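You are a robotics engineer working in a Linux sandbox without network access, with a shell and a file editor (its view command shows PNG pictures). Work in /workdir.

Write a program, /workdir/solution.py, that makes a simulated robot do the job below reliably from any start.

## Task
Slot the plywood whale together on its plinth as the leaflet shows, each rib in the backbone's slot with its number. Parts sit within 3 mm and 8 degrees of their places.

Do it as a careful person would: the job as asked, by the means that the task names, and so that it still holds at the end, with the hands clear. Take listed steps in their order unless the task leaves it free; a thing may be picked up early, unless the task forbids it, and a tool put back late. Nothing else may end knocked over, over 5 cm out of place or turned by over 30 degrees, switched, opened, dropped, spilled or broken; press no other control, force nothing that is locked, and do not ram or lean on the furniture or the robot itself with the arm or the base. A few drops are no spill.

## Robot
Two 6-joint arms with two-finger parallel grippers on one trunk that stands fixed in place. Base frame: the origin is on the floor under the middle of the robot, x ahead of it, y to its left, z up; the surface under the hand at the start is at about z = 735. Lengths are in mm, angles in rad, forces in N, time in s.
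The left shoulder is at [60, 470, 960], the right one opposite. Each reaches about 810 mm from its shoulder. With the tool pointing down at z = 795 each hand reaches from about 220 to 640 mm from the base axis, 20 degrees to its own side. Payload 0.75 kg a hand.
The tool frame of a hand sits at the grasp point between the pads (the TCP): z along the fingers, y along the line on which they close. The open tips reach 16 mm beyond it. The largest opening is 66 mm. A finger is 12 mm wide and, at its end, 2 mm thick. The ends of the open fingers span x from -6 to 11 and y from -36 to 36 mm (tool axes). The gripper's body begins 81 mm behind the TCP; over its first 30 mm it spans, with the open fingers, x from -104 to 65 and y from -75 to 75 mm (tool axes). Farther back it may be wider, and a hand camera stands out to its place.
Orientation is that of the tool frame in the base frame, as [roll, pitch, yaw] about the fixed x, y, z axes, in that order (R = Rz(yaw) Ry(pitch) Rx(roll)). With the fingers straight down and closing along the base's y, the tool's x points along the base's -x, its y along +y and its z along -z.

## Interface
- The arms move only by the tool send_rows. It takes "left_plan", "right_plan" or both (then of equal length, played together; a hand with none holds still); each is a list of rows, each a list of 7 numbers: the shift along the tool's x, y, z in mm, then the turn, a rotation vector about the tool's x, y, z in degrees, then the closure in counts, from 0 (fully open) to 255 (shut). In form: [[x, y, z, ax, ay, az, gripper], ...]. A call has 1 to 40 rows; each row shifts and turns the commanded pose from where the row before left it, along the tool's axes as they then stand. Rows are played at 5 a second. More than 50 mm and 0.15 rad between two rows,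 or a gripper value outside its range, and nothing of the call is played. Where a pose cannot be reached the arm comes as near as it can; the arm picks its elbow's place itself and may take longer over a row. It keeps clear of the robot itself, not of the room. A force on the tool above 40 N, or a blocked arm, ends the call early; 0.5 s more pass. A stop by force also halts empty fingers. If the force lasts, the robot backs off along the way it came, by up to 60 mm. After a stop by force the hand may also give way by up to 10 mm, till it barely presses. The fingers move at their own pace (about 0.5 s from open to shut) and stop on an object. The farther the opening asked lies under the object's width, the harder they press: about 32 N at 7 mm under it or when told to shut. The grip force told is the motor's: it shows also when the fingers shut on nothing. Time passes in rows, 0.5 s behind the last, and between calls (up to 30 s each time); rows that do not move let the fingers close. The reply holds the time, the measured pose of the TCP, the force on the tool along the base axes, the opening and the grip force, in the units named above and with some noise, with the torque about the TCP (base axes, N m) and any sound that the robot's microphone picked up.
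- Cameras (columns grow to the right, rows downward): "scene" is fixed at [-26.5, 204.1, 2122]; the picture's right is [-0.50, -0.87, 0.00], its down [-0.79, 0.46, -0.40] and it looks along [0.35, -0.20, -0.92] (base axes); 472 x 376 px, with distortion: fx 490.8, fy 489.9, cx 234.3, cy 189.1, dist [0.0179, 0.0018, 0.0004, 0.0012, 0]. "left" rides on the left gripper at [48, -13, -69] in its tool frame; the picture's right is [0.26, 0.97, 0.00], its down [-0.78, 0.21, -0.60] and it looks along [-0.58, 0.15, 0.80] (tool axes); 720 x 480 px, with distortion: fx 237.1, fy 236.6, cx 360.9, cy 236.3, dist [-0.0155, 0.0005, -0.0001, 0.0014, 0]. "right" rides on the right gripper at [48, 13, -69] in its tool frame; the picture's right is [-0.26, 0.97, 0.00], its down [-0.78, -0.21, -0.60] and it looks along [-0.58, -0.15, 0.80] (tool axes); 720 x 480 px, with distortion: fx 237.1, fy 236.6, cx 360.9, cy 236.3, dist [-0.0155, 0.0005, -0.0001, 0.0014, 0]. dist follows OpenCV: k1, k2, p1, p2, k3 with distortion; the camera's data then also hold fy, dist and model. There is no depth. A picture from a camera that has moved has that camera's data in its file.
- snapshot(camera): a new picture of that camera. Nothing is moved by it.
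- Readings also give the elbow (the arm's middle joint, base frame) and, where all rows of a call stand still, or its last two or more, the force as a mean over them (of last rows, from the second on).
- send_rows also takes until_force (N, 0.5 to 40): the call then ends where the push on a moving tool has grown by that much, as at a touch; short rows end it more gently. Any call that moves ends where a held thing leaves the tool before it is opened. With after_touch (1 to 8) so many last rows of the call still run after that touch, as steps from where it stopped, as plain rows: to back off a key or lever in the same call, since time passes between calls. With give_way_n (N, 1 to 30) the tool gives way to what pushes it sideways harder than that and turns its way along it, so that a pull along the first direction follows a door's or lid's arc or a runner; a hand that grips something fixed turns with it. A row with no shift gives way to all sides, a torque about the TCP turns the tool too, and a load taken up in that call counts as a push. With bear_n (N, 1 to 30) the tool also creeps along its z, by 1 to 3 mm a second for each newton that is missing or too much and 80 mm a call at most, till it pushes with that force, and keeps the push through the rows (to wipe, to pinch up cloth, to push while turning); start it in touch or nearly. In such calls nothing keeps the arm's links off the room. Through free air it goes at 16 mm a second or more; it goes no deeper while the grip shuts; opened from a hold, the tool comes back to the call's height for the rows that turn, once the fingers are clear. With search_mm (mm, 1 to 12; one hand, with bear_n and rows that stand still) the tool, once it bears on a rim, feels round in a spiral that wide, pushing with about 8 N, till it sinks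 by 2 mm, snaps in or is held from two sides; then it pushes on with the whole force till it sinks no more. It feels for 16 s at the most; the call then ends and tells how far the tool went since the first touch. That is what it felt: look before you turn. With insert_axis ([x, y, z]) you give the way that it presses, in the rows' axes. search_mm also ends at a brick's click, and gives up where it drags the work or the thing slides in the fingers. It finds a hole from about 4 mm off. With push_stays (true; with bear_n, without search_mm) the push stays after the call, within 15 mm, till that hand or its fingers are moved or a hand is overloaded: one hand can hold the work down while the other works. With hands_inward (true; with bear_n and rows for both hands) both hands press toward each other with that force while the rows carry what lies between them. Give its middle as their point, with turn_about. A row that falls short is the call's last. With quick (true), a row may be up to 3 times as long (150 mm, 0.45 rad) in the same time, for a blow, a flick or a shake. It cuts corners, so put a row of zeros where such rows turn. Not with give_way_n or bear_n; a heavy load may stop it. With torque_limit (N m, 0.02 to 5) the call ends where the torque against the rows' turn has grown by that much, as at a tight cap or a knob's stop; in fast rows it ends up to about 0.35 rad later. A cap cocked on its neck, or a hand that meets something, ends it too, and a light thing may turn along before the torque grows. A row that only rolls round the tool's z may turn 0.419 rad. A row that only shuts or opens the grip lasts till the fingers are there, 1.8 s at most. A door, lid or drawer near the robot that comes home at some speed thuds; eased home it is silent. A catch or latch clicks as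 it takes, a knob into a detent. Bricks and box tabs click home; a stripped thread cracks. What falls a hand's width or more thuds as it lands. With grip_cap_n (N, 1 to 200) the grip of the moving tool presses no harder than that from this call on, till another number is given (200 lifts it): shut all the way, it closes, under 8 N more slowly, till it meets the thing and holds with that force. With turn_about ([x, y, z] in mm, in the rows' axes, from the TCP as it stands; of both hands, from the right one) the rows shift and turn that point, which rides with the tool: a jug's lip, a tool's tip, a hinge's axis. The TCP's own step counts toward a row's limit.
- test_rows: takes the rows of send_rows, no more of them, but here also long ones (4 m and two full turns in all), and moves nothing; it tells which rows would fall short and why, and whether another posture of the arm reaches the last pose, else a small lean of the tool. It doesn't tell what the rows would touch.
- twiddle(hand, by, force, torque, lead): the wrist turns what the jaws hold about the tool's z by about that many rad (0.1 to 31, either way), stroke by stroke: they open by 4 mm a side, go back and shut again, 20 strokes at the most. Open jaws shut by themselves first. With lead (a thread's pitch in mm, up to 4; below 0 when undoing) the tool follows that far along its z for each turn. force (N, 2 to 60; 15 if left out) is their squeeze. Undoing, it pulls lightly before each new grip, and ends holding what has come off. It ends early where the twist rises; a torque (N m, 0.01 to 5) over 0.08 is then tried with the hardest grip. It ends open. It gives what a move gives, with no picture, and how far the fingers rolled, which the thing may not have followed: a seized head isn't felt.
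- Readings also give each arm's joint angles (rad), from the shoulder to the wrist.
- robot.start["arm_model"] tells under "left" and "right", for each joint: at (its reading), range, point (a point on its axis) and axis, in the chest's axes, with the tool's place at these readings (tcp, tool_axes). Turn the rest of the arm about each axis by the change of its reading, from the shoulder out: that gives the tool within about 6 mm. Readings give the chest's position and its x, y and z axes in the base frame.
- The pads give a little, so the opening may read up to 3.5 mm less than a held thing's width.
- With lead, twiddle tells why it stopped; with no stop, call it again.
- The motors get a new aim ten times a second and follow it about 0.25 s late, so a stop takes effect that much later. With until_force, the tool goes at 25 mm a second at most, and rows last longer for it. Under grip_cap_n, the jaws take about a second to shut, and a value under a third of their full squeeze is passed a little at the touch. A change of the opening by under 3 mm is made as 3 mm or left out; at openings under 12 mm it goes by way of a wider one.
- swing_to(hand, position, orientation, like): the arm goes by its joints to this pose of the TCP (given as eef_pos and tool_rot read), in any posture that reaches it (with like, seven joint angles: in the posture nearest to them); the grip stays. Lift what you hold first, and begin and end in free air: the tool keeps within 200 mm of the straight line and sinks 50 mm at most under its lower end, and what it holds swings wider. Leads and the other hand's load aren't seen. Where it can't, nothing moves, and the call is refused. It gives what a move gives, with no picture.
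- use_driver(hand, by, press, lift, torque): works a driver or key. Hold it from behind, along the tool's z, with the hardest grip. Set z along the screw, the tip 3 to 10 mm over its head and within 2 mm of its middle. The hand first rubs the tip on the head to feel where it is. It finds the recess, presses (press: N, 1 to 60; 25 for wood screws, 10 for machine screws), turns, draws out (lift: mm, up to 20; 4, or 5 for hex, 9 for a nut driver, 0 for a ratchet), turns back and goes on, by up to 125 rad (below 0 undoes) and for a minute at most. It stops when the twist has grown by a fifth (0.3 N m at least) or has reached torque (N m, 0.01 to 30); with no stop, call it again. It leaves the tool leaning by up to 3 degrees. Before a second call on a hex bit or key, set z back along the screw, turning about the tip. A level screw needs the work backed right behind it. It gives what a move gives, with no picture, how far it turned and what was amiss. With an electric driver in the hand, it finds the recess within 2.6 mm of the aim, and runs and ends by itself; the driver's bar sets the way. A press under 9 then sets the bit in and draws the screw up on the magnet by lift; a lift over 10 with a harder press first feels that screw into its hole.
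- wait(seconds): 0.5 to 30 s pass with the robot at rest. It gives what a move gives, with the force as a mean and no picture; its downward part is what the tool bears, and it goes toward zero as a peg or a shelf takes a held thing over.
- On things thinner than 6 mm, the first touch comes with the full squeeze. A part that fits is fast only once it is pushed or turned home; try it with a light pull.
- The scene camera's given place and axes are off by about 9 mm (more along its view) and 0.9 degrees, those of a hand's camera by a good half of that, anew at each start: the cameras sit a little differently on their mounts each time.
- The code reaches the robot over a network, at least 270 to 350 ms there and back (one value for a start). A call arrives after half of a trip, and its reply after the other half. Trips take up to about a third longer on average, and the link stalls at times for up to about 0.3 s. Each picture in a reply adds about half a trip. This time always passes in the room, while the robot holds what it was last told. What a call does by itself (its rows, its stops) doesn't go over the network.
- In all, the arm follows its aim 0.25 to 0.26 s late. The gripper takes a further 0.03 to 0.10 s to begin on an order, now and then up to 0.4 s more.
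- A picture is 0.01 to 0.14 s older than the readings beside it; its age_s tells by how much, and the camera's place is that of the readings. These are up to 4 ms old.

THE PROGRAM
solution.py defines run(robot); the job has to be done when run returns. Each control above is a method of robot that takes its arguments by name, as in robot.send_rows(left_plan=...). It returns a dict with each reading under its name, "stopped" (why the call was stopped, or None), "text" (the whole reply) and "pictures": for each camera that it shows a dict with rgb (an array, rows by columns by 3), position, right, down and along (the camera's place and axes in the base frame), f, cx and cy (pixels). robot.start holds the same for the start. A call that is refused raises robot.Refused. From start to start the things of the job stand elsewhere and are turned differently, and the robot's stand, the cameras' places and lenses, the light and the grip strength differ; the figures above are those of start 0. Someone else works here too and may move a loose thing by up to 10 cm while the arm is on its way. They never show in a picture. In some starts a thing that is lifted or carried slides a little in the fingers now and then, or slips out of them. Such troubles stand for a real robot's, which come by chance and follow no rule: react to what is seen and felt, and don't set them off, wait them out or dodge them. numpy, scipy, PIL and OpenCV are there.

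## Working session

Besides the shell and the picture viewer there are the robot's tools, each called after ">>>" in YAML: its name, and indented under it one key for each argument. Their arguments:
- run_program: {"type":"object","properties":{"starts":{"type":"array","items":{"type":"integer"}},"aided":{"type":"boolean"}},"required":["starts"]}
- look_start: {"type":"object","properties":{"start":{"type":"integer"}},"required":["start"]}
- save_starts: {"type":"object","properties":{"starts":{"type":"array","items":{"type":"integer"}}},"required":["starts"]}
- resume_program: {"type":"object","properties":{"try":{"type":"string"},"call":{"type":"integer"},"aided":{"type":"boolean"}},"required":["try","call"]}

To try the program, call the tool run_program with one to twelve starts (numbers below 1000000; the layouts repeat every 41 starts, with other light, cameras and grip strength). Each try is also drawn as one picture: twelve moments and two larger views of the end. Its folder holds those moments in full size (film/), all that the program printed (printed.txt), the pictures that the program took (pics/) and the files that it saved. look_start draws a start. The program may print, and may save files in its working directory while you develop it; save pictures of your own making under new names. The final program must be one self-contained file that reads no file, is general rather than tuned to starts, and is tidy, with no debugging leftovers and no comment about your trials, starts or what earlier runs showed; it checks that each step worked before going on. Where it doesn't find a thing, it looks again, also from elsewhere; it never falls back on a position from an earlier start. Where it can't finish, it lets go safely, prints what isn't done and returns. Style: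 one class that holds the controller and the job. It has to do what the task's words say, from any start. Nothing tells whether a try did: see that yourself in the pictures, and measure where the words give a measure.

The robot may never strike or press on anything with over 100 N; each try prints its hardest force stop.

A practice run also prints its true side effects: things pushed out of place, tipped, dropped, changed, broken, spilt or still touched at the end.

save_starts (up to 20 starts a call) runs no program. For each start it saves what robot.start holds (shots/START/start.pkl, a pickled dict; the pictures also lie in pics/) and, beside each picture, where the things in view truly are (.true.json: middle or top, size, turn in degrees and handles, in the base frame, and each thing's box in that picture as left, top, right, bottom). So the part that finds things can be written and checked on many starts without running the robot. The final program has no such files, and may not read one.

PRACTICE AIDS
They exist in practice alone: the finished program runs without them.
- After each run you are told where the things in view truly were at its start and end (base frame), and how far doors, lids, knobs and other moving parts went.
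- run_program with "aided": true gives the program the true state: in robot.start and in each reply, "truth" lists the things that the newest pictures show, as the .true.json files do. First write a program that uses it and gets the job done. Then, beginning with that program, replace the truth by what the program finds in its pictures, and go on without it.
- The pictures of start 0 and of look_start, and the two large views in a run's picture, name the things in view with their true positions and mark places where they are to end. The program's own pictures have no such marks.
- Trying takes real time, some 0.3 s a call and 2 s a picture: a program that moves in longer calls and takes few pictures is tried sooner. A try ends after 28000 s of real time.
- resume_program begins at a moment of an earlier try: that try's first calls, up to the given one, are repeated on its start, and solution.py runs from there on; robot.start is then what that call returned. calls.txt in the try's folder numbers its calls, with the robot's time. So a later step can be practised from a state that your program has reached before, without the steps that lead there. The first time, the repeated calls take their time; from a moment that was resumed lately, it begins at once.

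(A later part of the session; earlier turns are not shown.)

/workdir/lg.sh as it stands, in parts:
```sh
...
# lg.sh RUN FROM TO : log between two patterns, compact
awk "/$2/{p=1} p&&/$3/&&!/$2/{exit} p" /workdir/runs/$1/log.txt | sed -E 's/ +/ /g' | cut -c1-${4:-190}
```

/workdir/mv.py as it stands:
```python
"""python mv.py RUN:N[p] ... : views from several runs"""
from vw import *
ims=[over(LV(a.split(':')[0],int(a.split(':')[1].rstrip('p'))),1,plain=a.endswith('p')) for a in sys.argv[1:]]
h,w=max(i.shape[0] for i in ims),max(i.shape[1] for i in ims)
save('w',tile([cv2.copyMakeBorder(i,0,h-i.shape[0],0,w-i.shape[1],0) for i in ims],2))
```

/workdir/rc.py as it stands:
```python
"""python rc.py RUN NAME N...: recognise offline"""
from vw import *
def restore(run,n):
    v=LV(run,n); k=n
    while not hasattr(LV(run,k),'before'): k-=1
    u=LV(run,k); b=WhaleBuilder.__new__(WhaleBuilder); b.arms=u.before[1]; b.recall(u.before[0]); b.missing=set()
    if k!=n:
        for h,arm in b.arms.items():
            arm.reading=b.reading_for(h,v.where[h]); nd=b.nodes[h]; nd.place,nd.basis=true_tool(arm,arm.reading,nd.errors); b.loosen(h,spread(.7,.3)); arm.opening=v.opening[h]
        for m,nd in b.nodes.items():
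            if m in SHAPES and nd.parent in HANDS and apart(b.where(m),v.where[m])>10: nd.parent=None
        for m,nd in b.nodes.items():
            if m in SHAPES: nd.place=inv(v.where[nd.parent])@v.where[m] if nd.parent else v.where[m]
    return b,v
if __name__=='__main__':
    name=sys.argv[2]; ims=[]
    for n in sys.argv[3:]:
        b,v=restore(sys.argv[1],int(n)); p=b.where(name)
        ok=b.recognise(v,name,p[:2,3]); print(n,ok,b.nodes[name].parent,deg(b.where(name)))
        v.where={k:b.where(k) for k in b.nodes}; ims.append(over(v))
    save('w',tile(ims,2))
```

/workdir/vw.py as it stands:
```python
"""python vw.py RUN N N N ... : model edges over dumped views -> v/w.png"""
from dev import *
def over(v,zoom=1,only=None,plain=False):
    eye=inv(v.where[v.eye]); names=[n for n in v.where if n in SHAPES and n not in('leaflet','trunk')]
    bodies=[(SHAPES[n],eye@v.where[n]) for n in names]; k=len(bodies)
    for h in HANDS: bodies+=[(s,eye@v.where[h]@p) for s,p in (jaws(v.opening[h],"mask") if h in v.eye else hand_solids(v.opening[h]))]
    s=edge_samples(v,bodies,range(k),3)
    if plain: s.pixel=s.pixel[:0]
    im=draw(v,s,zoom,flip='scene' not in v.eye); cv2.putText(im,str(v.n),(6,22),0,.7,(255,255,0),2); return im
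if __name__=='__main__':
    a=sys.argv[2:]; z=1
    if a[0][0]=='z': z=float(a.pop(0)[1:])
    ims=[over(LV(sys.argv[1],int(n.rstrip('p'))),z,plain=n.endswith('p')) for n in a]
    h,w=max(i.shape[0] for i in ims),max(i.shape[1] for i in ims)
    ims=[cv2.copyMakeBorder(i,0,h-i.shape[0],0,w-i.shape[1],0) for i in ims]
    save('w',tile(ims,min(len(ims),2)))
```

>>> run_program:
  starts: [42,43,47,55,56,50,57,59]
  aided: true

```text
start 42: the program ran to its end; ended at 3481 s after 1859 calls; force stops 0; side effects: none; picture: runs/035_start42/film.png
truly, at the start (base frame, mm): slotted plinth middle [493.0, 50.0, 745.0], turned -95.0 degrees; plywood leg middle [604.0, 437.0, 782.0], turned -82.0 degrees; plywood leg middle [617.0, -306.0, 782.0], turned -82.0 degrees; blue wave middle [337.0, 401.0, 757.0], turned -82.0 degrees; teal wave middle [403.0, -335.0, 757.0], turned -82.0 degrees; black name plate middle [349.0, -342.0, 756.0], turned -82.0 degrees; beige rib middle [396.0, 362.0, 772.0], turned -82.0 degrees; blue rib middle [450.0, 370.0, 776.0], turned -82.0 degrees; white flipper rib middle [497.0, 422.0, 779.0], turned -82.0 degrees; beige rib middle [557.0, 384.0, 780.0], turned -82.0 degrees; blue rib middle [544.0, 475.0, 779.0], turned -82.0 degrees; white rib middle [437.0, 461.0, 778.0], turned -82.0 degrees; beige rib middle [570.0, -359.0, 775.0], turned -82.0 degrees; blue rib middle [557.0, -268.0, 772.0], turned -82.0 degrees; white rib middle [504.0, -275.0, 769.0], turned -82.0 degrees; beige rib middle [463.0, -373.0, 766.0], turned -82.0 degrees
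truly, at the end (base frame, mm): slotted plinth middle [465.0, 44.0, 745.0], turned -98.0 degrees; plywood leg middle [478.0, 131.0, 786.0], turned 172.0 degrees; plywood leg middle [460.0, 12.0, 786.0], turned -8.0 degrees; blue wave middle [523.0, 114.0, 761.0], turned 82.0 degrees; teal wave middle [500.0, -40.0, 761.0], turned 82.0 degrees; black name plate middle [407.0, -8.0, 760.0], turned -98.0 degrees; beige rib middle [486.0, 190.0, 826.0], turned -8.0 degrees; blue rib middle [483.0, 166.0, 827.0], turned -8.0 degrees; white flipper rib middle [480.0, 143.0, 827.0], turned -8.0 degrees; beige rib middle [476.0, 119.0, 827.0], turned 172.0 degrees; blue rib middle [473.0, 95.0, 827.0], turned -8.0 degrees; white rib middle [469.0, 71.0, 827.0], turned 172.0 degrees; beige rib middle [466.0, 47.0, 827.0], turned -9.0 degrees; blue rib middle [462.0, 24.0, 826.0], turned -8.0 degrees; white rib middle [459.0, 0.0, 826.0], turned 172.0 degrees; beige rib middle [455.0, -24.0, 827.0], turned 172.0 degrees
Trying again: dropped on purpose
Trying again: the plinth is not where it was
Trying again: the left rack is not where it was
Trying again: dropped on purpose
The whale is built.

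start 43: the program ran to its end; ended at 3076 s after 1716 calls; force stops 0; side effects: none; picture: runs/035_start43/film.png
truly, at the start (base frame, mm): slotted plinth middle [452.0, -46.0, 745.0], turned -92.0 degrees; plywood leg middle [558.0, 333.0, 782.0], turned -105.0 degrees; plywood leg middle [584.0, -384.0, 782.0], turned -77.0 degrees; blue wave middle [297.0, 404.0, 757.0], turned -105.0 degrees; teal wave middle [374.0, -431.0, 757.0], turned -77.0 degrees; black name plate middle [321.0, -443.0, 756.0], turned -77.0 degrees; beige rib middle [337.0, 345.0, 772.0], turned -105.0 degrees; blue rib middle [389.0, 331.0, 776.0], turned -105.0 degrees; white flipper rib middle [454.0, 361.0, 779.0], turned -105.0 degrees; beige rib middle [494.0, 302.0, 780.0], turned -105.0 degrees; blue rib middle [518.0, 391.0, 779.0], turned -105.0 degrees; white rib middle [414.0, 420.0, 778.0], turned -105.0 degrees; beige rib middle [542.0, -441.0, 775.0], turned -77.0 degrees; blue rib middle [522.0, -351.0, 772.0], turned -77.0 degrees; white rib middle [469.0, -363.0, 769.0], turned -77.0 degrees; beige rib middle [436.0, -464.0, 766.0], turned -77.0 degrees
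truly, at the end (base frame, mm): slotted plinth middle [452.0, -46.0, 745.0], turned -92.0 degrees; plywood leg middle [454.0, 42.0, 786.0], turned -2.0 degrees; plywood leg middle [451.0, -78.0, 786.0], turned -2.0 degrees; blue wave middle [501.0, 31.0, 761.0], turned 88.0 degrees; teal wave middle [496.0, -125.0, 761.0], turned 88.0 degrees; black name plate middle [400.0, -104.0, 760.0], turned -92.0 degrees; beige rib middle [456.0, 102.0, 826.0], turned 179.0 degrees; blue rib middle [456.0, 78.0, 827.0], turned 179.0 degrees; white flipper rib middle [455.0, 54.0, 827.0], turned 178.0 degrees; beige rib middle [454.0, 30.0, 827.0], turned -2.0 degrees; blue rib middle [454.0, 6.0, 827.0], turned 178.0 degrees; white rib middle [453.0, -17.0, 827.0], turned -2.0 degrees; beige rib middle [452.0, -41.0, 827.0], turned -1.0 degrees; blue rib middle [451.0, -65.0, 826.0], turned 178.0 degrees; white rib middle [451.0, -90.0, 826.0], turned 178.0 degrees; beige rib middle [450.0, -114.0, 827.0], turned 179.0 degrees
Trying again: dropped on purpose
Trying again: the left rack is not where it was
Trying again: dropped on purpose
Trying again: the right rack is not where it was
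The whale is built.

start 47: the program ran to its end; ended at 1376 s after 544 calls; force stops 0; side effects: whale spine is still touched; whale spine does not stay where it was left; picture: runs/035_start47/film.png
truly, at the start (base frame, mm): slotted plinth middle [441.0, 7.0, 745.0], turned -94.0 degrees; plywood leg middle [599.0, 321.0, 782.0], turned -103.0 degrees; plywood leg middle [569.0, -364.0, 782.0], turned -90.0 degrees; blue wave middle [336.0, 384.0, 757.0], turned -103.0 degrees; teal wave middle [353.0, -364.0, 757.0], turned -90.0 degrees; black name plate middle [299.0, -364.0, 756.0], turned -90.0 degrees; beige rib middle [378.0, 327.0, 772.0], turned -103.0 degrees; blue rib middle [431.0, 314.0, 776.0], turned -103.0 degrees; white flipper rib middle [494.0, 346.0, 779.0], turned -103.0 degrees; beige rib middle [536.0, 289.0, 780.0], turned -103.0 degrees; blue rib middle [557.0, 379.0, 779.0], turned -103.0 degrees; white rib middle [452.0, 404.0, 778.0], turned -103.0 degrees; beige rib middle [515.0, -410.0, 775.0], turned -90.0 degrees; blue rib middle [515.0, -318.0, 772.0], turned -90.0 degrees; white rib middle [461.0, -318.0, 769.0], turned -90.0 degrees; beige rib middle [407.0, -410.0, 766.0], turned -90.0 degrees
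truly, at the end (base frame, mm): slotted plinth middle [441.0, 7.0, 745.0], turned -94.0 degrees; plywood leg middle [447.0, 95.0, 786.0], turned -3.0 degrees; plywood leg middle [439.0, -25.0, 786.0], turned 176.0 degrees; blue wave middle [493.0, 82.0, 761.0], turned -94.0 degrees; teal wave middle [483.0, -74.0, 761.0], turned 86.0 degrees; black name plate middle [396.0, -299.0, 768.0], turned 92.0 degrees; beige rib middle [379.0, 326.0, 772.0], turned -103.0 degrees; blue rib middle [431.0, 314.0, 776.0], turned -103.0 degrees; white flipper rib middle [495.0, 346.0, 779.0], turned -103.0 degrees; beige rib middle [536.0, 289.0, 780.0], turned -103.0 degrees; blue rib middle [558.0, 379.0, 779.0], turned -103.0 degrees; white rib middle [453.0, 403.0, 778.0], turned -103.0 degrees; beige rib middle [515.0, -410.0, 775.0], turned -90.0 degrees; blue rib middle [515.0, -318.0, 772.0], turned -90.0 degrees; white rib middle [461.0, -318.0, 769.0], turned -90.0 degrees; beige rib middle [407.0, -410.0, 766.0], turned -90.0 degrees
Trying again: dropped on purpose
Trying again: the name plate is not to be found
Trying again: the name plate is not to be found
Trying again: the name plate is not to be found
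Trying again: the right hand finds no free way
Trying again: the right hand finds no free way
Trying again: the right hand finds no free way
Trying again: the right hand finds no free way
Trying again: the right hand finds no free way
Trying again: the right hand finds no free way
The left hand is not clear: the left hand finds no free way
Not in place: backbone, rib 1, rib 2, rib 3, rib 4, rib 5, rib 6, rib 7, rib 8, rib 9, rib 10, rib 11, rib 12, fluke, spout.

start 55: the program ran to its end; ended at 3034 s after 1413 calls; force stops 0; side effects: none; picture: runs/035_start55/film.png
truly, at the start (base frame, mm): slotted plinth middle [411.0, 38.0, 745.0], turned -93.0 degrees; plywood leg middle [619.0, 426.0, 782.0], turned -88.0 degrees; plywood leg middle [560.0, -412.0, 782.0], turned -117.0 degrees; blue wave middle [349.0, 417.0, 757.0], turned -88.0 degrees; teal wave middle [367.0, -316.0, 757.0], turned -117.0 degrees; black name plate middle [319.0, -292.0, 756.0], turned -117.0 degrees; beige rib middle [405.0, 373.0, 772.0], turned -88.0 degrees; blue rib middle [459.0, 375.0, 776.0], turned -88.0 degrees; white flipper rib middle [511.0, 423.0, 779.0], turned -88.0 degrees; beige rib middle [567.0, 378.0, 780.0], turned -88.0 degrees; blue rib middle [564.0, 470.0, 779.0], turned -88.0 degrees; white rib middle [456.0, 467.0, 778.0], turned -88.0 degrees; beige rib middle [491.0, -429.0, 775.0], turned -117.0 degrees; blue rib middle [533.0, -347.0, 772.0], turned -117.0 degrees; white rib middle [484.0, -323.0, 769.0], turned -117.0 degrees; beige rib middle [395.0, -381.0, 766.0], turned -117.0 degrees
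truly, at the end (base frame, mm): slotted plinth middle [412.0, 38.0, 745.0], turned -93.0 degrees; plywood leg middle [416.0, 126.0, 786.0], turned 177.0 degrees; plywood leg middle [410.0, 6.0, 786.0], turned 177.0 degrees; blue wave middle [462.0, 114.0, 761.0], turned -93.0 degrees; teal wave middle [455.0, -42.0, 761.0], turned -93.0 degrees; black name plate middle [359.0, -19.0, 760.0], turned -93.0 degrees; beige rib middle [419.0, 186.0, 826.0], turned -3.0 degrees; blue rib middle [418.0, 162.0, 827.0], turned -3.0 degrees; white flipper rib middle [417.0, 138.0, 827.0], turned 178.0 degrees; beige rib middle [415.0, 114.0, 827.0], turned 177.0 degrees; blue rib middle [414.0, 90.0, 827.0], turned 177.0 degrees; white rib middle [413.0, 66.0, 827.0], turned 177.0 degrees; beige rib middle [411.0, 42.0, 827.0], turned 177.0 degrees; blue rib middle [410.0, 18.0, 826.0], turned 177.0 degrees; white rib middle [523.0, -51.0, 738.0], turned 51.0 degrees; beige rib middle [395.0, -381.0, 766.0], turned -117.0 degrees
Trying again: dropped on purpose
Trying again: the teal wave is not where it was
Trying again: dropped on purpose
Trying again: the rib 9 is not to be found
Trying again: the rib 9 is not to be found
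Trying again: the rib 9 is not to be found
Trying again: the rib 9 is not to be found
Trying again: the rib 9 is not to be found
Not in place: rib 9, rib 10, rib 11, rib 12, fluke, spout.

start 56: the program ran to its end; ended at 3812 s after 1864 calls; force stops 0; side effects: none; picture: runs/035_start56/film.png
truly, at the start (base frame, mm): slotted plinth middle [432.0, 69.0, 745.0], turned -100.0 degrees; plywood leg middle [556.0, 520.0, 782.0], turned -75.0 degrees; plywood leg middle [673.0, -295.0, 782.0], turned -98.0 degrees; blue wave middle [295.0, 449.0, 757.0], turned -75.0 degrees; teal wave middle [459.0, -266.0, 757.0], turned -98.0 degrees; black name plate middle [406.0, -259.0, 756.0], turned -98.0 degrees; beige rib middle [360.0, 419.0, 772.0], turned -75.0 degrees; blue rib middle [412.0, 433.0, 776.0], turned -75.0 degrees; white flipper rib middle [452.0, 492.0, 779.0], turned -75.0 degrees; beige rib middle [516.0, 462.0, 780.0], turned -75.0 degrees; blue rib middle [492.0, 550.0, 779.0], turned -75.0 degrees; white rib middle [388.0, 522.0, 778.0], turned -75.0 degrees; beige rib middle [614.0, -333.0, 775.0], turned -98.0 degrees; blue rib middle [626.0, -242.0, 772.0], turned -98.0 degrees; white rib middle [573.0, -235.0, 769.0], turned -98.0 degrees; beige rib middle [507.0, -319.0, 766.0], turned -98.0 degrees
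truly, at the end (base frame, mm): slotted plinth middle [432.0, 69.0, 745.0], turned -100.0 degrees; plywood leg middle [447.0, 155.0, 786.0], turned 170.0 degrees; plywood leg middle [427.0, 37.0, 786.0], turned -10.0 degrees; blue wave middle [492.0, 137.0, 761.0], turned 80.0 degrees; teal wave middle [464.0, -16.0, 761.0], turned -100.0 degrees; black name plate middle [372.0, 18.0, 760.0], turned -100.0 degrees; beige rib middle [458.0, 215.0, 826.0], turned -10.0 degrees; blue rib middle [454.0, 191.0, 827.0], turned -10.0 degrees; white flipper rib middle [450.0, 167.0, 827.0], turned -10.0 degrees; beige rib middle [446.0, 143.0, 827.0], turned 170.0 degrees; blue rib middle [261.0, 554.0, 766.0], turned -179.0 degrees; white rib middle [437.0, 96.0, 827.0], turned 171.0 degrees; beige rib middle [433.0, 73.0, 827.0], turned -10.0 degrees; blue rib middle [429.0, 49.0, 826.0], turned 170.0 degrees; white rib middle [425.0, 25.0, 826.0], turned -10.0 degrees; beige rib middle [421.0, 1.0, 827.0], turned 170.0 degrees
Trying again: the left rack is not where it was
Trying again: dropped on purpose
Trying again: the rib 5 is not where it was
Trying again: the rib 5 is not where it was
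Trying again: the rib 5 is not to be found
Trying again: the rib 5 is not to be found
Trying again: the right rack is not where it was
Trying again: dropped on purpose
Not in place: rib 5.

start 50: the program ran to its end; ended at 3815 s after 1964 calls; force stops 0; side effects: none; picture: runs/035_start50/film.png
truly, at the start (base frame, mm): slotted plinth middle [495.0, 65.0, 745.0], turned -85.0 degrees; plywood leg middle [667.0, 509.0, 782.0], turned -73.0 degrees; plywood leg middle [611.0, -321.0, 782.0], turned -96.0 degrees; blue wave middle [409.0, 431.0, 757.0], turned -73.0 degrees; teal wave middle [396.0, -298.0, 757.0], turned -96.0 degrees; black name plate middle [342.0, -292.0, 756.0], turned -96.0 degrees; beige rib middle [474.0, 403.0, 772.0], turned -73.0 degrees; blue rib middle [525.0, 418.0, 776.0], turned -73.0 degrees; white flipper rib middle [564.0, 478.0, 779.0], turned -73.0 degrees; beige rib middle [629.0, 450.0, 780.0], turned -73.0 degrees; blue rib middle [602.0, 538.0, 779.0], turned -73.0 degrees; white rib middle [499.0, 506.0, 778.0], turned -73.0 degrees; beige rib middle [552.0, -361.0, 775.0], turned -96.0 degrees; blue rib middle [562.0, -269.0, 772.0], turned -96.0 degrees; white rib middle [508.0, -263.0, 769.0], turned -96.0 degrees; beige rib middle [445.0, -349.0, 766.0], turned -96.0 degrees
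truly, at the end (base frame, mm): slotted plinth middle [462.0, 68.0, 745.0], turned -86.0 degrees; plywood leg middle [455.0, 156.0, 786.0], turned -176.0 degrees; plywood leg middle [464.0, 36.0, 786.0], turned -176.0 degrees; blue wave middle [503.0, 149.0, 761.0], turned -86.0 degrees; teal wave middle [515.0, -6.0, 761.0], turned -86.0 degrees; black name plate middle [417.0, 4.0, 760.0], turned -86.0 degrees; beige rib middle [450.0, 215.0, 826.0], turned 4.0 degrees; blue rib middle [452.0, 191.0, 827.0], turned -175.0 degrees; white flipper rib middle [454.0, 167.0, 827.0], turned 5.0 degrees; beige rib middle [456.0, 143.0, 827.0], turned 5.0 degrees; blue rib middle [458.0, 120.0, 827.0], turned -176.0 degrees; white rib middle [460.0, 96.0, 827.0], turned 5.0 degrees; beige rib middle [461.0, 72.0, 827.0], turned -172.0 degrees; blue rib middle [463.0, 48.0, 826.0], turned -175.0 degrees; white rib middle [465.0, 24.0, 826.0], turned -175.0 degrees; beige rib middle [467.0, 0.0, 827.0], turned -176.0 degrees
Trying again: dropped on purpose
Trying again: the right rack is not where it was
Trying again: dropped on purpose
Trying again: the spout is not to be found
Trying again: the spout is not to be found
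Trying again: the spout is not to be found
Trying again: the spout is not to be found
Trying again: the spout is not to be found
Not in place: spout.

start 57: the program ran to its end; ended at 3360 s after 1385 calls; force stops 0; side effects: none; picture: runs/035_start57/film.png
truly, at the start (base frame, mm): slotted plinth middle [465.0, 66.0, 745.0], turned -91.0 degrees; plywood leg middle [706.0, 456.0, 782.0], turned -77.0 degrees; plywood leg middle [598.0, -335.0, 782.0], turned -91.0 degrees; blue wave middle [443.0, 395.0, 757.0], turned -77.0 degrees; teal wave middle [382.0, -331.0, 757.0], turned -91.0 degrees; black name plate middle [328.0, -330.0, 756.0], turned -91.0 degrees; beige rib middle [506.0, 363.0, 772.0], turned -77.0 degrees; blue rib middle [558.0, 375.0, 776.0], turned -77.0 degrees; white flipper rib middle [601.0, 432.0, 779.0], turned -77.0 degrees; beige rib middle [664.0, 399.0, 780.0], turned -77.0 degrees; blue rib middle [643.0, 489.0, 779.0], turned -77.0 degrees; white rib middle [538.0, 465.0, 778.0], turned -77.0 degrees; beige rib middle [543.0, -380.0, 775.0], turned -91.0 degrees; blue rib middle [545.0, -288.0, 772.0], turned -91.0 degrees; white rib middle [491.0, -287.0, 769.0], turned -91.0 degrees; beige rib middle [435.0, -378.0, 766.0], turned -91.0 degrees
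truly, at the end (base frame, mm): slotted plinth middle [465.0, 67.0, 745.0], turned -91.0 degrees; plywood leg middle [467.0, 155.0, 786.0], turned 179.0 degrees; plywood leg middle [464.0, 35.0, 786.0], turned 179.0 degrees; blue wave middle [514.0, 144.0, 761.0], turned -92.0 degrees; teal wave middle [510.0, -13.0, 761.0], turned 89.0 degrees; black name plate middle [414.0, 8.0, 760.0], turned -91.0 degrees; beige rib middle [571.0, 21.0, 775.0], turned 5.0 degrees; blue rib middle [573.0, 46.0, 771.0], turned -175.0 degrees; white flipper rib middle [565.0, 69.0, 777.0], turned 4.0 degrees; beige rib middle [566.0, 93.0, 775.0], turned 2.0 degrees; blue rib middle [564.0, 117.0, 774.0], turned 5.0 degrees; white rib middle [383.0, 312.0, 774.0], turned 165.0 degrees; beige rib middle [543.0, -380.0, 775.0], turned -91.0 degrees; blue rib middle [545.0, -288.0, 772.0], turned -91.0 degrees; white rib middle [491.0, -287.0, 769.0], turned -91.0 degrees; beige rib middle [435.0, -378.0, 766.0], turned -91.0 degrees
Trying again: the fingers have missed the name plate
Trying again: the name plate does not go into its seat
Trying again: the rib 3 is not where it was
Trying again: the fingers do not get to the rib 4
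Trying again: dropped on purpose
Trying again: the backbone is not where it was
Trying again: the backbone is not where it was
Trying again: the backbone is not where it was
Trying again: the backbone is not where it was
Trying again: the backbone is not where it was
Trying again: the backbone is not where it was
Not in place: backbone, rib 6, rib 7, rib 8, rib 9, rib 10, rib 11, rib 12, fluke, spout.

start 59: the program ran to its end; ended at 350 s after 128 calls; force stops 0; side effects: none; picture: runs/035_start59/film.png
truly, at the start (base frame, mm): slotted plinth middle [440.0, 20.0, 745.0], turned -84.0 degrees; plywood leg middle [601.0, 351.0, 782.0], turned -89.0 degrees; plywood leg middle [613.0, -422.0, 782.0], turned -106.0 degrees; blue wave middle [331.0, 347.0, 757.0], turned -89.0 degrees; teal wave middle [405.0, -362.0, 757.0], turned -106.0 degrees; black name plate middle [353.0, -347.0, 756.0], turned -106.0 degrees; beige rib middle [386.0, 302.0, 772.0], turned -89.0 degrees; blue rib middle [440.0, 302.0, 776.0], turned -89.0 degrees; white flipper rib middle [493.0, 349.0, 779.0], turned -89.0 degrees; beige rib middle [548.0, 304.0, 780.0], turned -89.0 degrees; blue rib middle [547.0, 396.0, 779.0], turned -89.0 degrees; white rib middle [439.0, 394.0, 778.0], turned -89.0 degrees; beige rib middle [548.0, -451.0, 775.0], turned -106.0 degrees; blue rib middle [573.0, -363.0, 772.0], turned -106.0 degrees; white rib middle [521.0, -348.0, 769.0], turned -106.0 degrees; beige rib middle [444.0, -421.0, 766.0], turned -106.0 degrees
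truly, at the end (base frame, mm): slotted plinth middle [440.0, 20.0, 745.0], turned -84.0 degrees; plywood leg middle [601.0, 351.0, 782.0], turned -89.0 degrees; plywood leg middle [612.0, -422.0, 782.0], turned -106.0 degrees; blue wave middle [331.0, 347.0, 757.0], turned -89.0 degrees; teal wave middle [404.0, -362.0, 757.0], turned -106.0 degrees; black name plate middle [400.0, -279.0, 754.0], turned -137.0 degrees; beige rib middle [386.0, 302.0, 772.0], turned -89.0 degrees; blue rib middle [440.0, 302.0, 776.0], turned -89.0 degrees; white flipper rib middle [493.0, 349.0, 779.0], turned -89.0 degrees; beige rib middle [548.0, 304.0, 780.0], turned -89.0 degrees; blue rib middle [547.0, 396.0, 779.0], turned -89.0 degrees; white rib middle [439.0, 394.0, 778.0], turned -89.0 degrees; beige rib middle [548.0, -451.0, 775.0], turned -106.0 degrees; blue rib middle [573.0, -363.0, 772.0], turned -106.0 degrees; white rib middle [521.0, -348.0, 769.0], turned -106.0 degrees; beige rib middle [444.0, -421.0, 766.0], turned -106.0 degrees
Trying again: dropped on purpose
Trying again: the name plate is not where it was
Trying again: no hand can bring the name plate to its seat
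Trying again: the right hand cannot look that far
Trying again: the right hand cannot look that far
Trying again: the right hand cannot look that far
Not in place: name plate, teal wave, blue wave, front leg, hind leg, backbone, rib 1, rib 2, rib 3, rib 4, rib 5, rib 6, rib 7, rib 8, rib 9, rib 10, rib 11, rib 12, fluke, spout.
```

```bash
cd /workdir && export OMP_NUM_THREADS=1 && for s in 57 47 56 59 55 50; do echo == $s; grep '!!' runs/035_start$s/log.txt | cut -c1-120 | sed -E 's/ +/ /g' | head -9; done; for s in 47 56; do awk '/DROPPED/{p=1} p&&/guess (plinth|backbone)/{ if ($3-0.6*$4-5>0) {print prev; print}} {prev=$0}' runs/035_start$s/log.txt | sed -E 's/ +/ /g' | head -4; done
```

```text
== 57
!! MOVED right rack -40 19 -1
!! TROUBLE in grip Trouble the fingers have missed the name plate
!! TROUBLE in set_in Trouble the name plate does not go into its seat
!! MOVED left rack 35 0 -14
!! TROUBLE in grip Trouble the rib 3 is not where it was
!! TROUBLE in grip Trouble the fingers do not get to the rib 4
!! DROPPED ['rib 6'] [530.44 271.89 968.42] None
!! TROUBLE in travel Trouble dropped on purpose
!! TROUBLE in set_in Trouble the backbone is not where it was
== 47
!! DROPPED ['name plate'] [ 393.25 -183.36 869.6 ] None
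!! TROUBLE in travel Trouble dropped on purpose
!! TROUBLE in find_part Trouble the name plate is not to be found
!! TROUBLE in find_part Trouble the name plate is not to be found
!! TROUBLE in find_part Trouble the name plate is not to be found
!! TROUBLE in travel Trouble the right hand finds no free way
!! TROUBLE in travel Trouble the right hand finds no free way
!! TROUBLE in travel Trouble the right hand finds no free way
!! TROUBLE in travel Trouble the right hand finds no free way
== 56
!! MOVED left rack 48 -46 -10
!! TROUBLE in grip Trouble the left rack is not where it was
!! DROPPED ['rib 5'] [505.79 263.25 977.02] None
!! TROUBLE in travel Trouble dropped on purpose
!! TROUBLE in set_in Trouble the rib 5 is not where it was
!! TROUBLE in grip Trouble the rib 5 is not where it was
!! TROUBLE in find_part Trouble the rib 5 is not to be found
!! TROUBLE in find_part Trouble the rib 5 is not to be found
!! MOVED right rack 43 -61 8
== 59
!! DROPPED ['name plate'] [ 394.29 -287.11 858.33] None
!! TROUBLE in travel Trouble dropped on purpose
!! TROUBLE in grip Trouble the name plate is not where it was
!! TROUBLE in install Trouble no hand can bring the name plate to its seat
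!! TROUBLE in find_part Trouble the right hand cannot look that far
!! TROUBLE in find_part Trouble the right hand cannot look that far
!! TROUBLE in find_part Trouble the right hand cannot look that far
== 55
!! MOVED plinth 6 55 3
!! DROPPED ['name plate'] [ 326.34 -302.37 854.38] None
!! TROUBLE in travel Trouble dropped on purpose
!! TROUBLE in grip Trouble the teal wave is not where it was
!! MOVED plinth 1 33 6
!! DROPPED ['rib 9'] [ 476.02 -118.64 912.96] None
!! TROUBLE in travel Trouble dropped on purpose
!! TROUBLE in find_part Trouble the rib 9 is not to be found
!! TROUBLE in find_part Trouble the rib 9 is not to be found
== 50
!! DROPPED ['blue wave'] [429.08 415.07 886.2 ] None
!! TROUBLE in travel Trouble dropped on purpose
!! MOVED left rack 26 -9 5
!! MOVED right rack -48 85 -8
!! TROUBLE in grip Trouble the right rack is not where it was
!! DROPPED ['spout'] [470.22 357.2 943.72] None
!! TROUBLE in travel Trouble dropped on purpose
!! TROUBLE in find_part Trouble the spout is not to be found
!! TROUBLE in find_part Trouble the spout is not to be found
 reg 91 right camera nameplate:25/29 moved [ 7. -17.52 -5.26 0.44 -0.83 0.53]
 guess plinth 25 29 [375.43 -49.35 742.25 1.09 -0.76 -94.26]
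 reg 246 left camera rib5:37/50 moved [ 4.75 15.69 -1.7 -4.13 0.6 -1.23]
 guess backbone 37 50 [447.35 136.36 785.89 -3.98 1.12 -12. ]
```

```bash
cd /workdir && export OMP_NUM_THREADS=1 && cat > nx.sh <<'E'
#!/bin/bash
# nx.sh RUN PATTERN : first views after the pattern
awk "/$2/{p=1} p&&/^  reg/{if(\$2!=l){print \$2; l=\$2; if(++c>=${3:-2})exit}}" runs/$1/log.txt
E
chmod +x nx.sh; a=$(./nx.sh 035_start55 "DROPPED ..rib 9" 1); b=$(./nx.sh 035_start50 "DROPPED ..spout" 1); c=$(./nx.sh 035_start59 "DROPPED" 1); d=$(./nx.sh 035_start47 "DROPPED" 1);  e=$(./nx.sh 035_start56 "DROPPED ..rib 5" 1); echo $a $b $c $d $e; python mv.py 035_start55:${a}p 035_start50:${b}p 035_start59:${c}p 035_start47:${d}p 035_start56:${e}p 035_start55:$((a+1))p
```

```text
242 349 27 27 175
```

View /workdir/v/w.png

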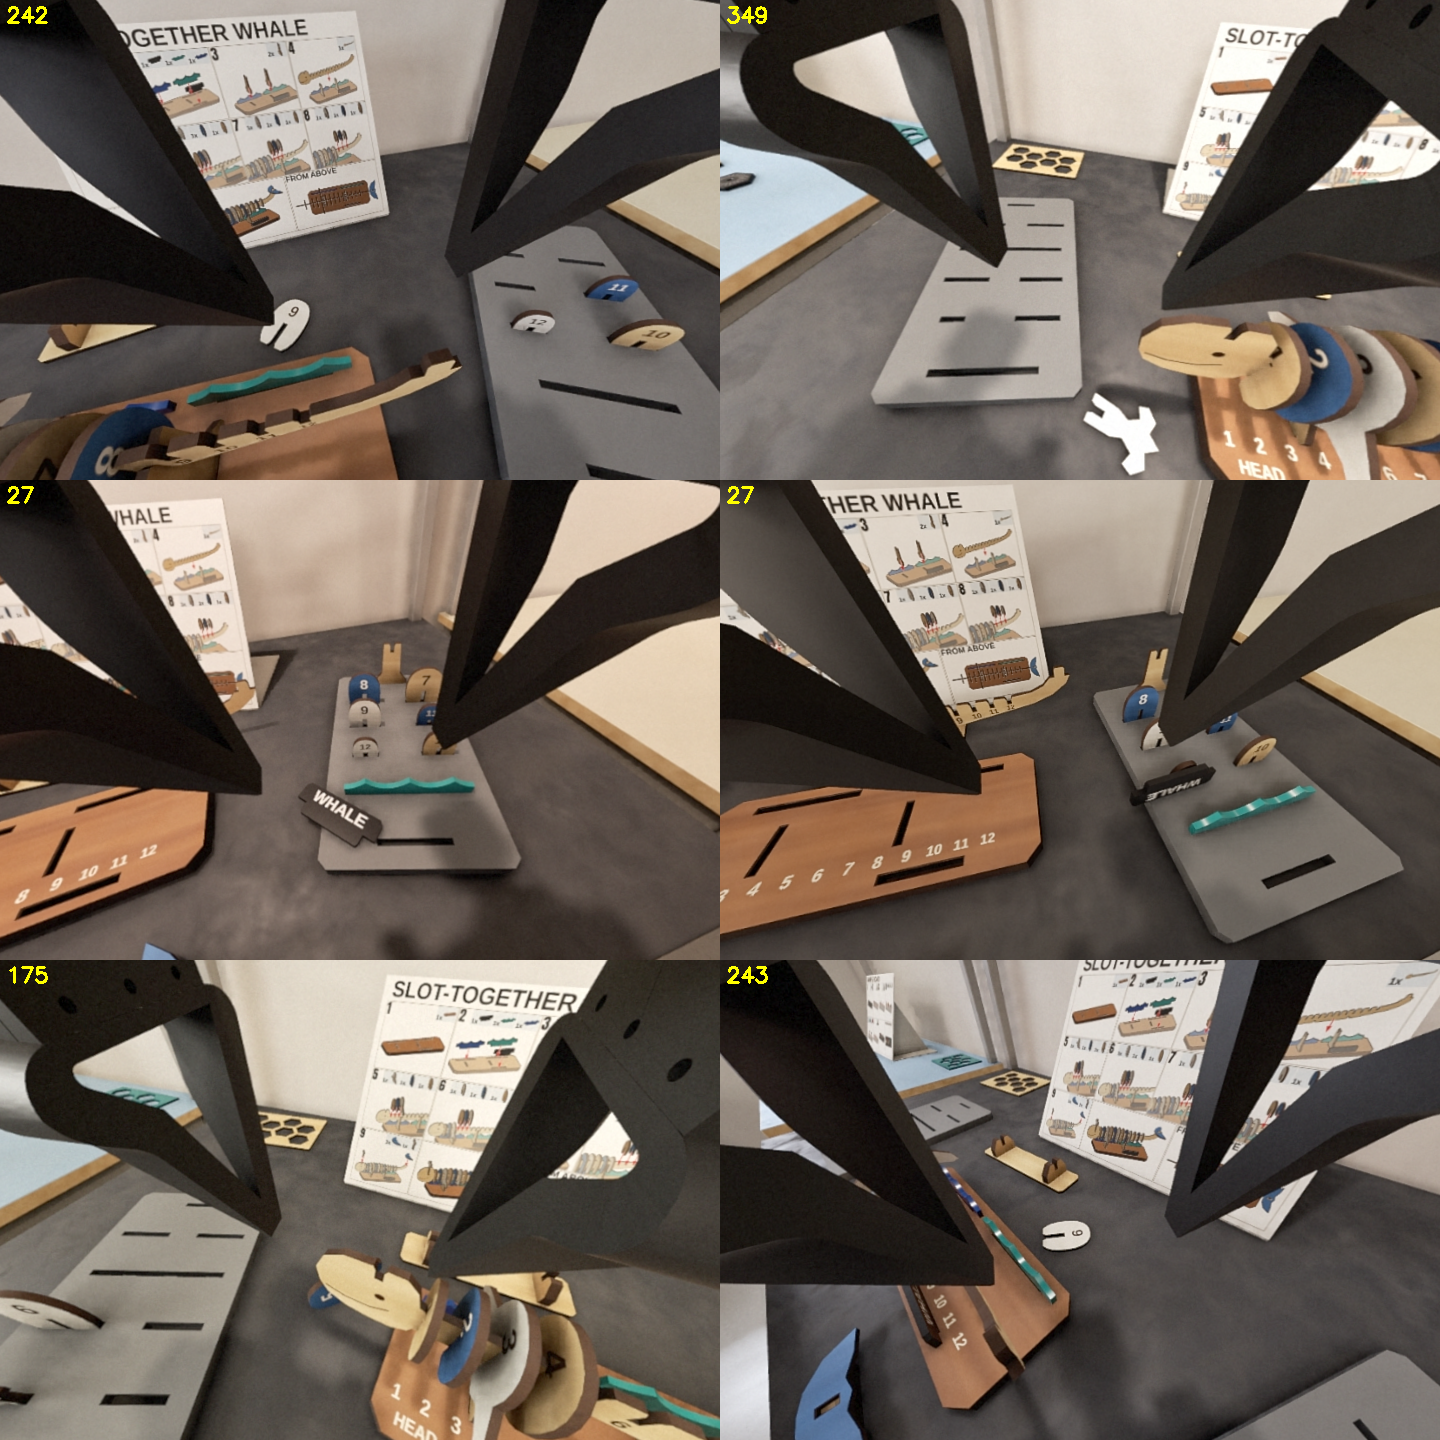

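```bash
cd /workdir && export OMP_NUM_THREADS=1 && for a in "035_start55 rib_9 242" "035_start55 rib_9 243" "035_start50 spout 349"; do set -- $a; python rc.py $1 "${2/_/ }" $3 | sed -E 's/ +/ /g' | tail -7; done; sed -n 8,35p src/c_vision.py; grep -n "hits\|guess" runs/035_start55/log.txt | awk '/guess/{if($4>25 && $4>0.5*$5) print}' | sed -E 's/ +/ /g' | tail -8
```

```text
 guess None 0 0 [ 322.27 -302.99 738. -74.42 60.59 -60.59]
 guess None 0 0 [ 322.27 -302.99 738. -74.42 60.59 -60.59]
 guess None 5 35 [ 474.88 -118.18 734.81 2.78 -10.49 -161.13]
 guess None 9 73 [ 342.51 -320.93 757.03 -90.98 12.69 -13.1 ]
 guess None 9 63 [ 342.19 -319.5 756.58 -90.58 13.69 -17.09]
 guess None 1 53 [ 475.16 -117.69 753.01 2.71 -10.81 -155.7 ]
242 False None [ 475.89 -116.86 735.42 2.32 -5.16 -157.81]
 guess None 7 20 [679.52 70.12 739.43 -59. -85.88 82.03]
 guess None 4 16 [681.43 69.12 739.46 -61.77 -83.44 81.23]
 guess None 4 59 [ 485.21 -113.6 739.78 3.21 -6.61 -153.26]
 guess None 3 23 [677.38 66.56 754.74 -65.92 -74.5 75.19]
 guess None 10 21 [675.65 65.5 747.52 -55.1 -70.21 74.84]
 guess None 15 72 [ 477.99 -114.81 753.23 6.6 -12.15 -152.63]
243 False None [ 475.89 -116.86 735.42 2.32 -5.16 -157.81]
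 guess None 0 13 [ 550.46 210.37 738.31 -6.35 124.19 -124.33]
 guess None 1 18 [ 555.62 210.86 742.35 4.77 -129.4 121.66]
 guess None 10 52 [ 468.01 351.54 734.55 -2.67 -0.75 -138.41]
 guess None 5 21 [554.62 151.94 754.27 -88.65 -18.56 18.03]
 guess None 1 16 [557.68 151.26 756.14 -88.46 -19.54 19.94]
 guess None 15 67 [ 471.7 351.47 753.76 1.69 -6.03 -137.12]
349 False None [ 469.69 354.92 735.08 0.48 -1.44 -133.26]
def make_view(picture):
    """A picture with its lens; `pose` is the camera's pose as the robot gives it."""
    axes = np.array([picture["right"], picture["down"], picture["along"]], float).T
    rgb = np.asarray(picture["rgb"], "f4")
    return Record(rgb=rgb, size=np.array(rgb.shape[1::-1]),
                  pose=pose(picture["position"], Rotation.from_matrix(axes).as_matrix()),
                  focal=np.array([picture["f"], picture.get("fy", picture["f"])]),
                  centre=np.array([picture["cx"], picture["cy"]]),
                  dist=np.array(picture.get("dist", np.zeros(5)), float))


def project(view, points):
    """Undistorted pixels of points in the camera's frame."""
    return points[..., :2] / np.maximum(points[..., 2:], 1e-3) * view.focal + view.centre


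def colours_at(view, pixels):
    """The picture's colours at a 2-D array of undistorted pixels."""
    x, y = np.moveaxis(np.clip((pixels - view.centre) / view.focal, -3, 3), -1, 0)
    k1, k2, p1, p2 = view.dist[:4]
    r2 = x * x + y * y
    radial = 1 + k1 * r2 + k2 * r2 * r2
    u = (x * radial + 2 * p1 * x * y + p2 * (r2 + 2 * x * x)) * view.focal[0] + view.centre[0]
    v = (y * radial + p1 * (r2 + 2 * y * y) + 2 * p2 * x * y) * view.focal[1] + view.centre[1]
    return cv2.remap(view.rgb, u.astype("f4"), v.astype("f4"), cv2.INTER_LINEAR,
                     borderMode=cv2.BORDER_REPLICATE)


5233: guess right rack 0 0 [ 491.06 -319.29 739. -0. -0. -116.07]
5267: guess right rack 3 16 [ 488.17 -316.73 738.95 0.01 -0.09 -116.07]
5299: guess right rack 2 7 [ 491.09 -319.51 738.99 0.08 -0.12 -116.06]
5331: guess right rack 6 30 [ 490.61 -320.46 738.94 0.05 0.66 -115.81]
5365: guess right rack 0 0 [ 491.06 -319.29 739. -0. -0. -116.07]
5397: guess right rack 0 0 [ 491.06 -319.29 739. -0. -0. -116.07]
5429: guess right rack 0 0 [ 491.06 -319.29 739. -0. -0. -116.07]
5463: guess right rack 8 35 [ 490.19 -319.58 738.93 0.57 -1.14 -117.78]
```

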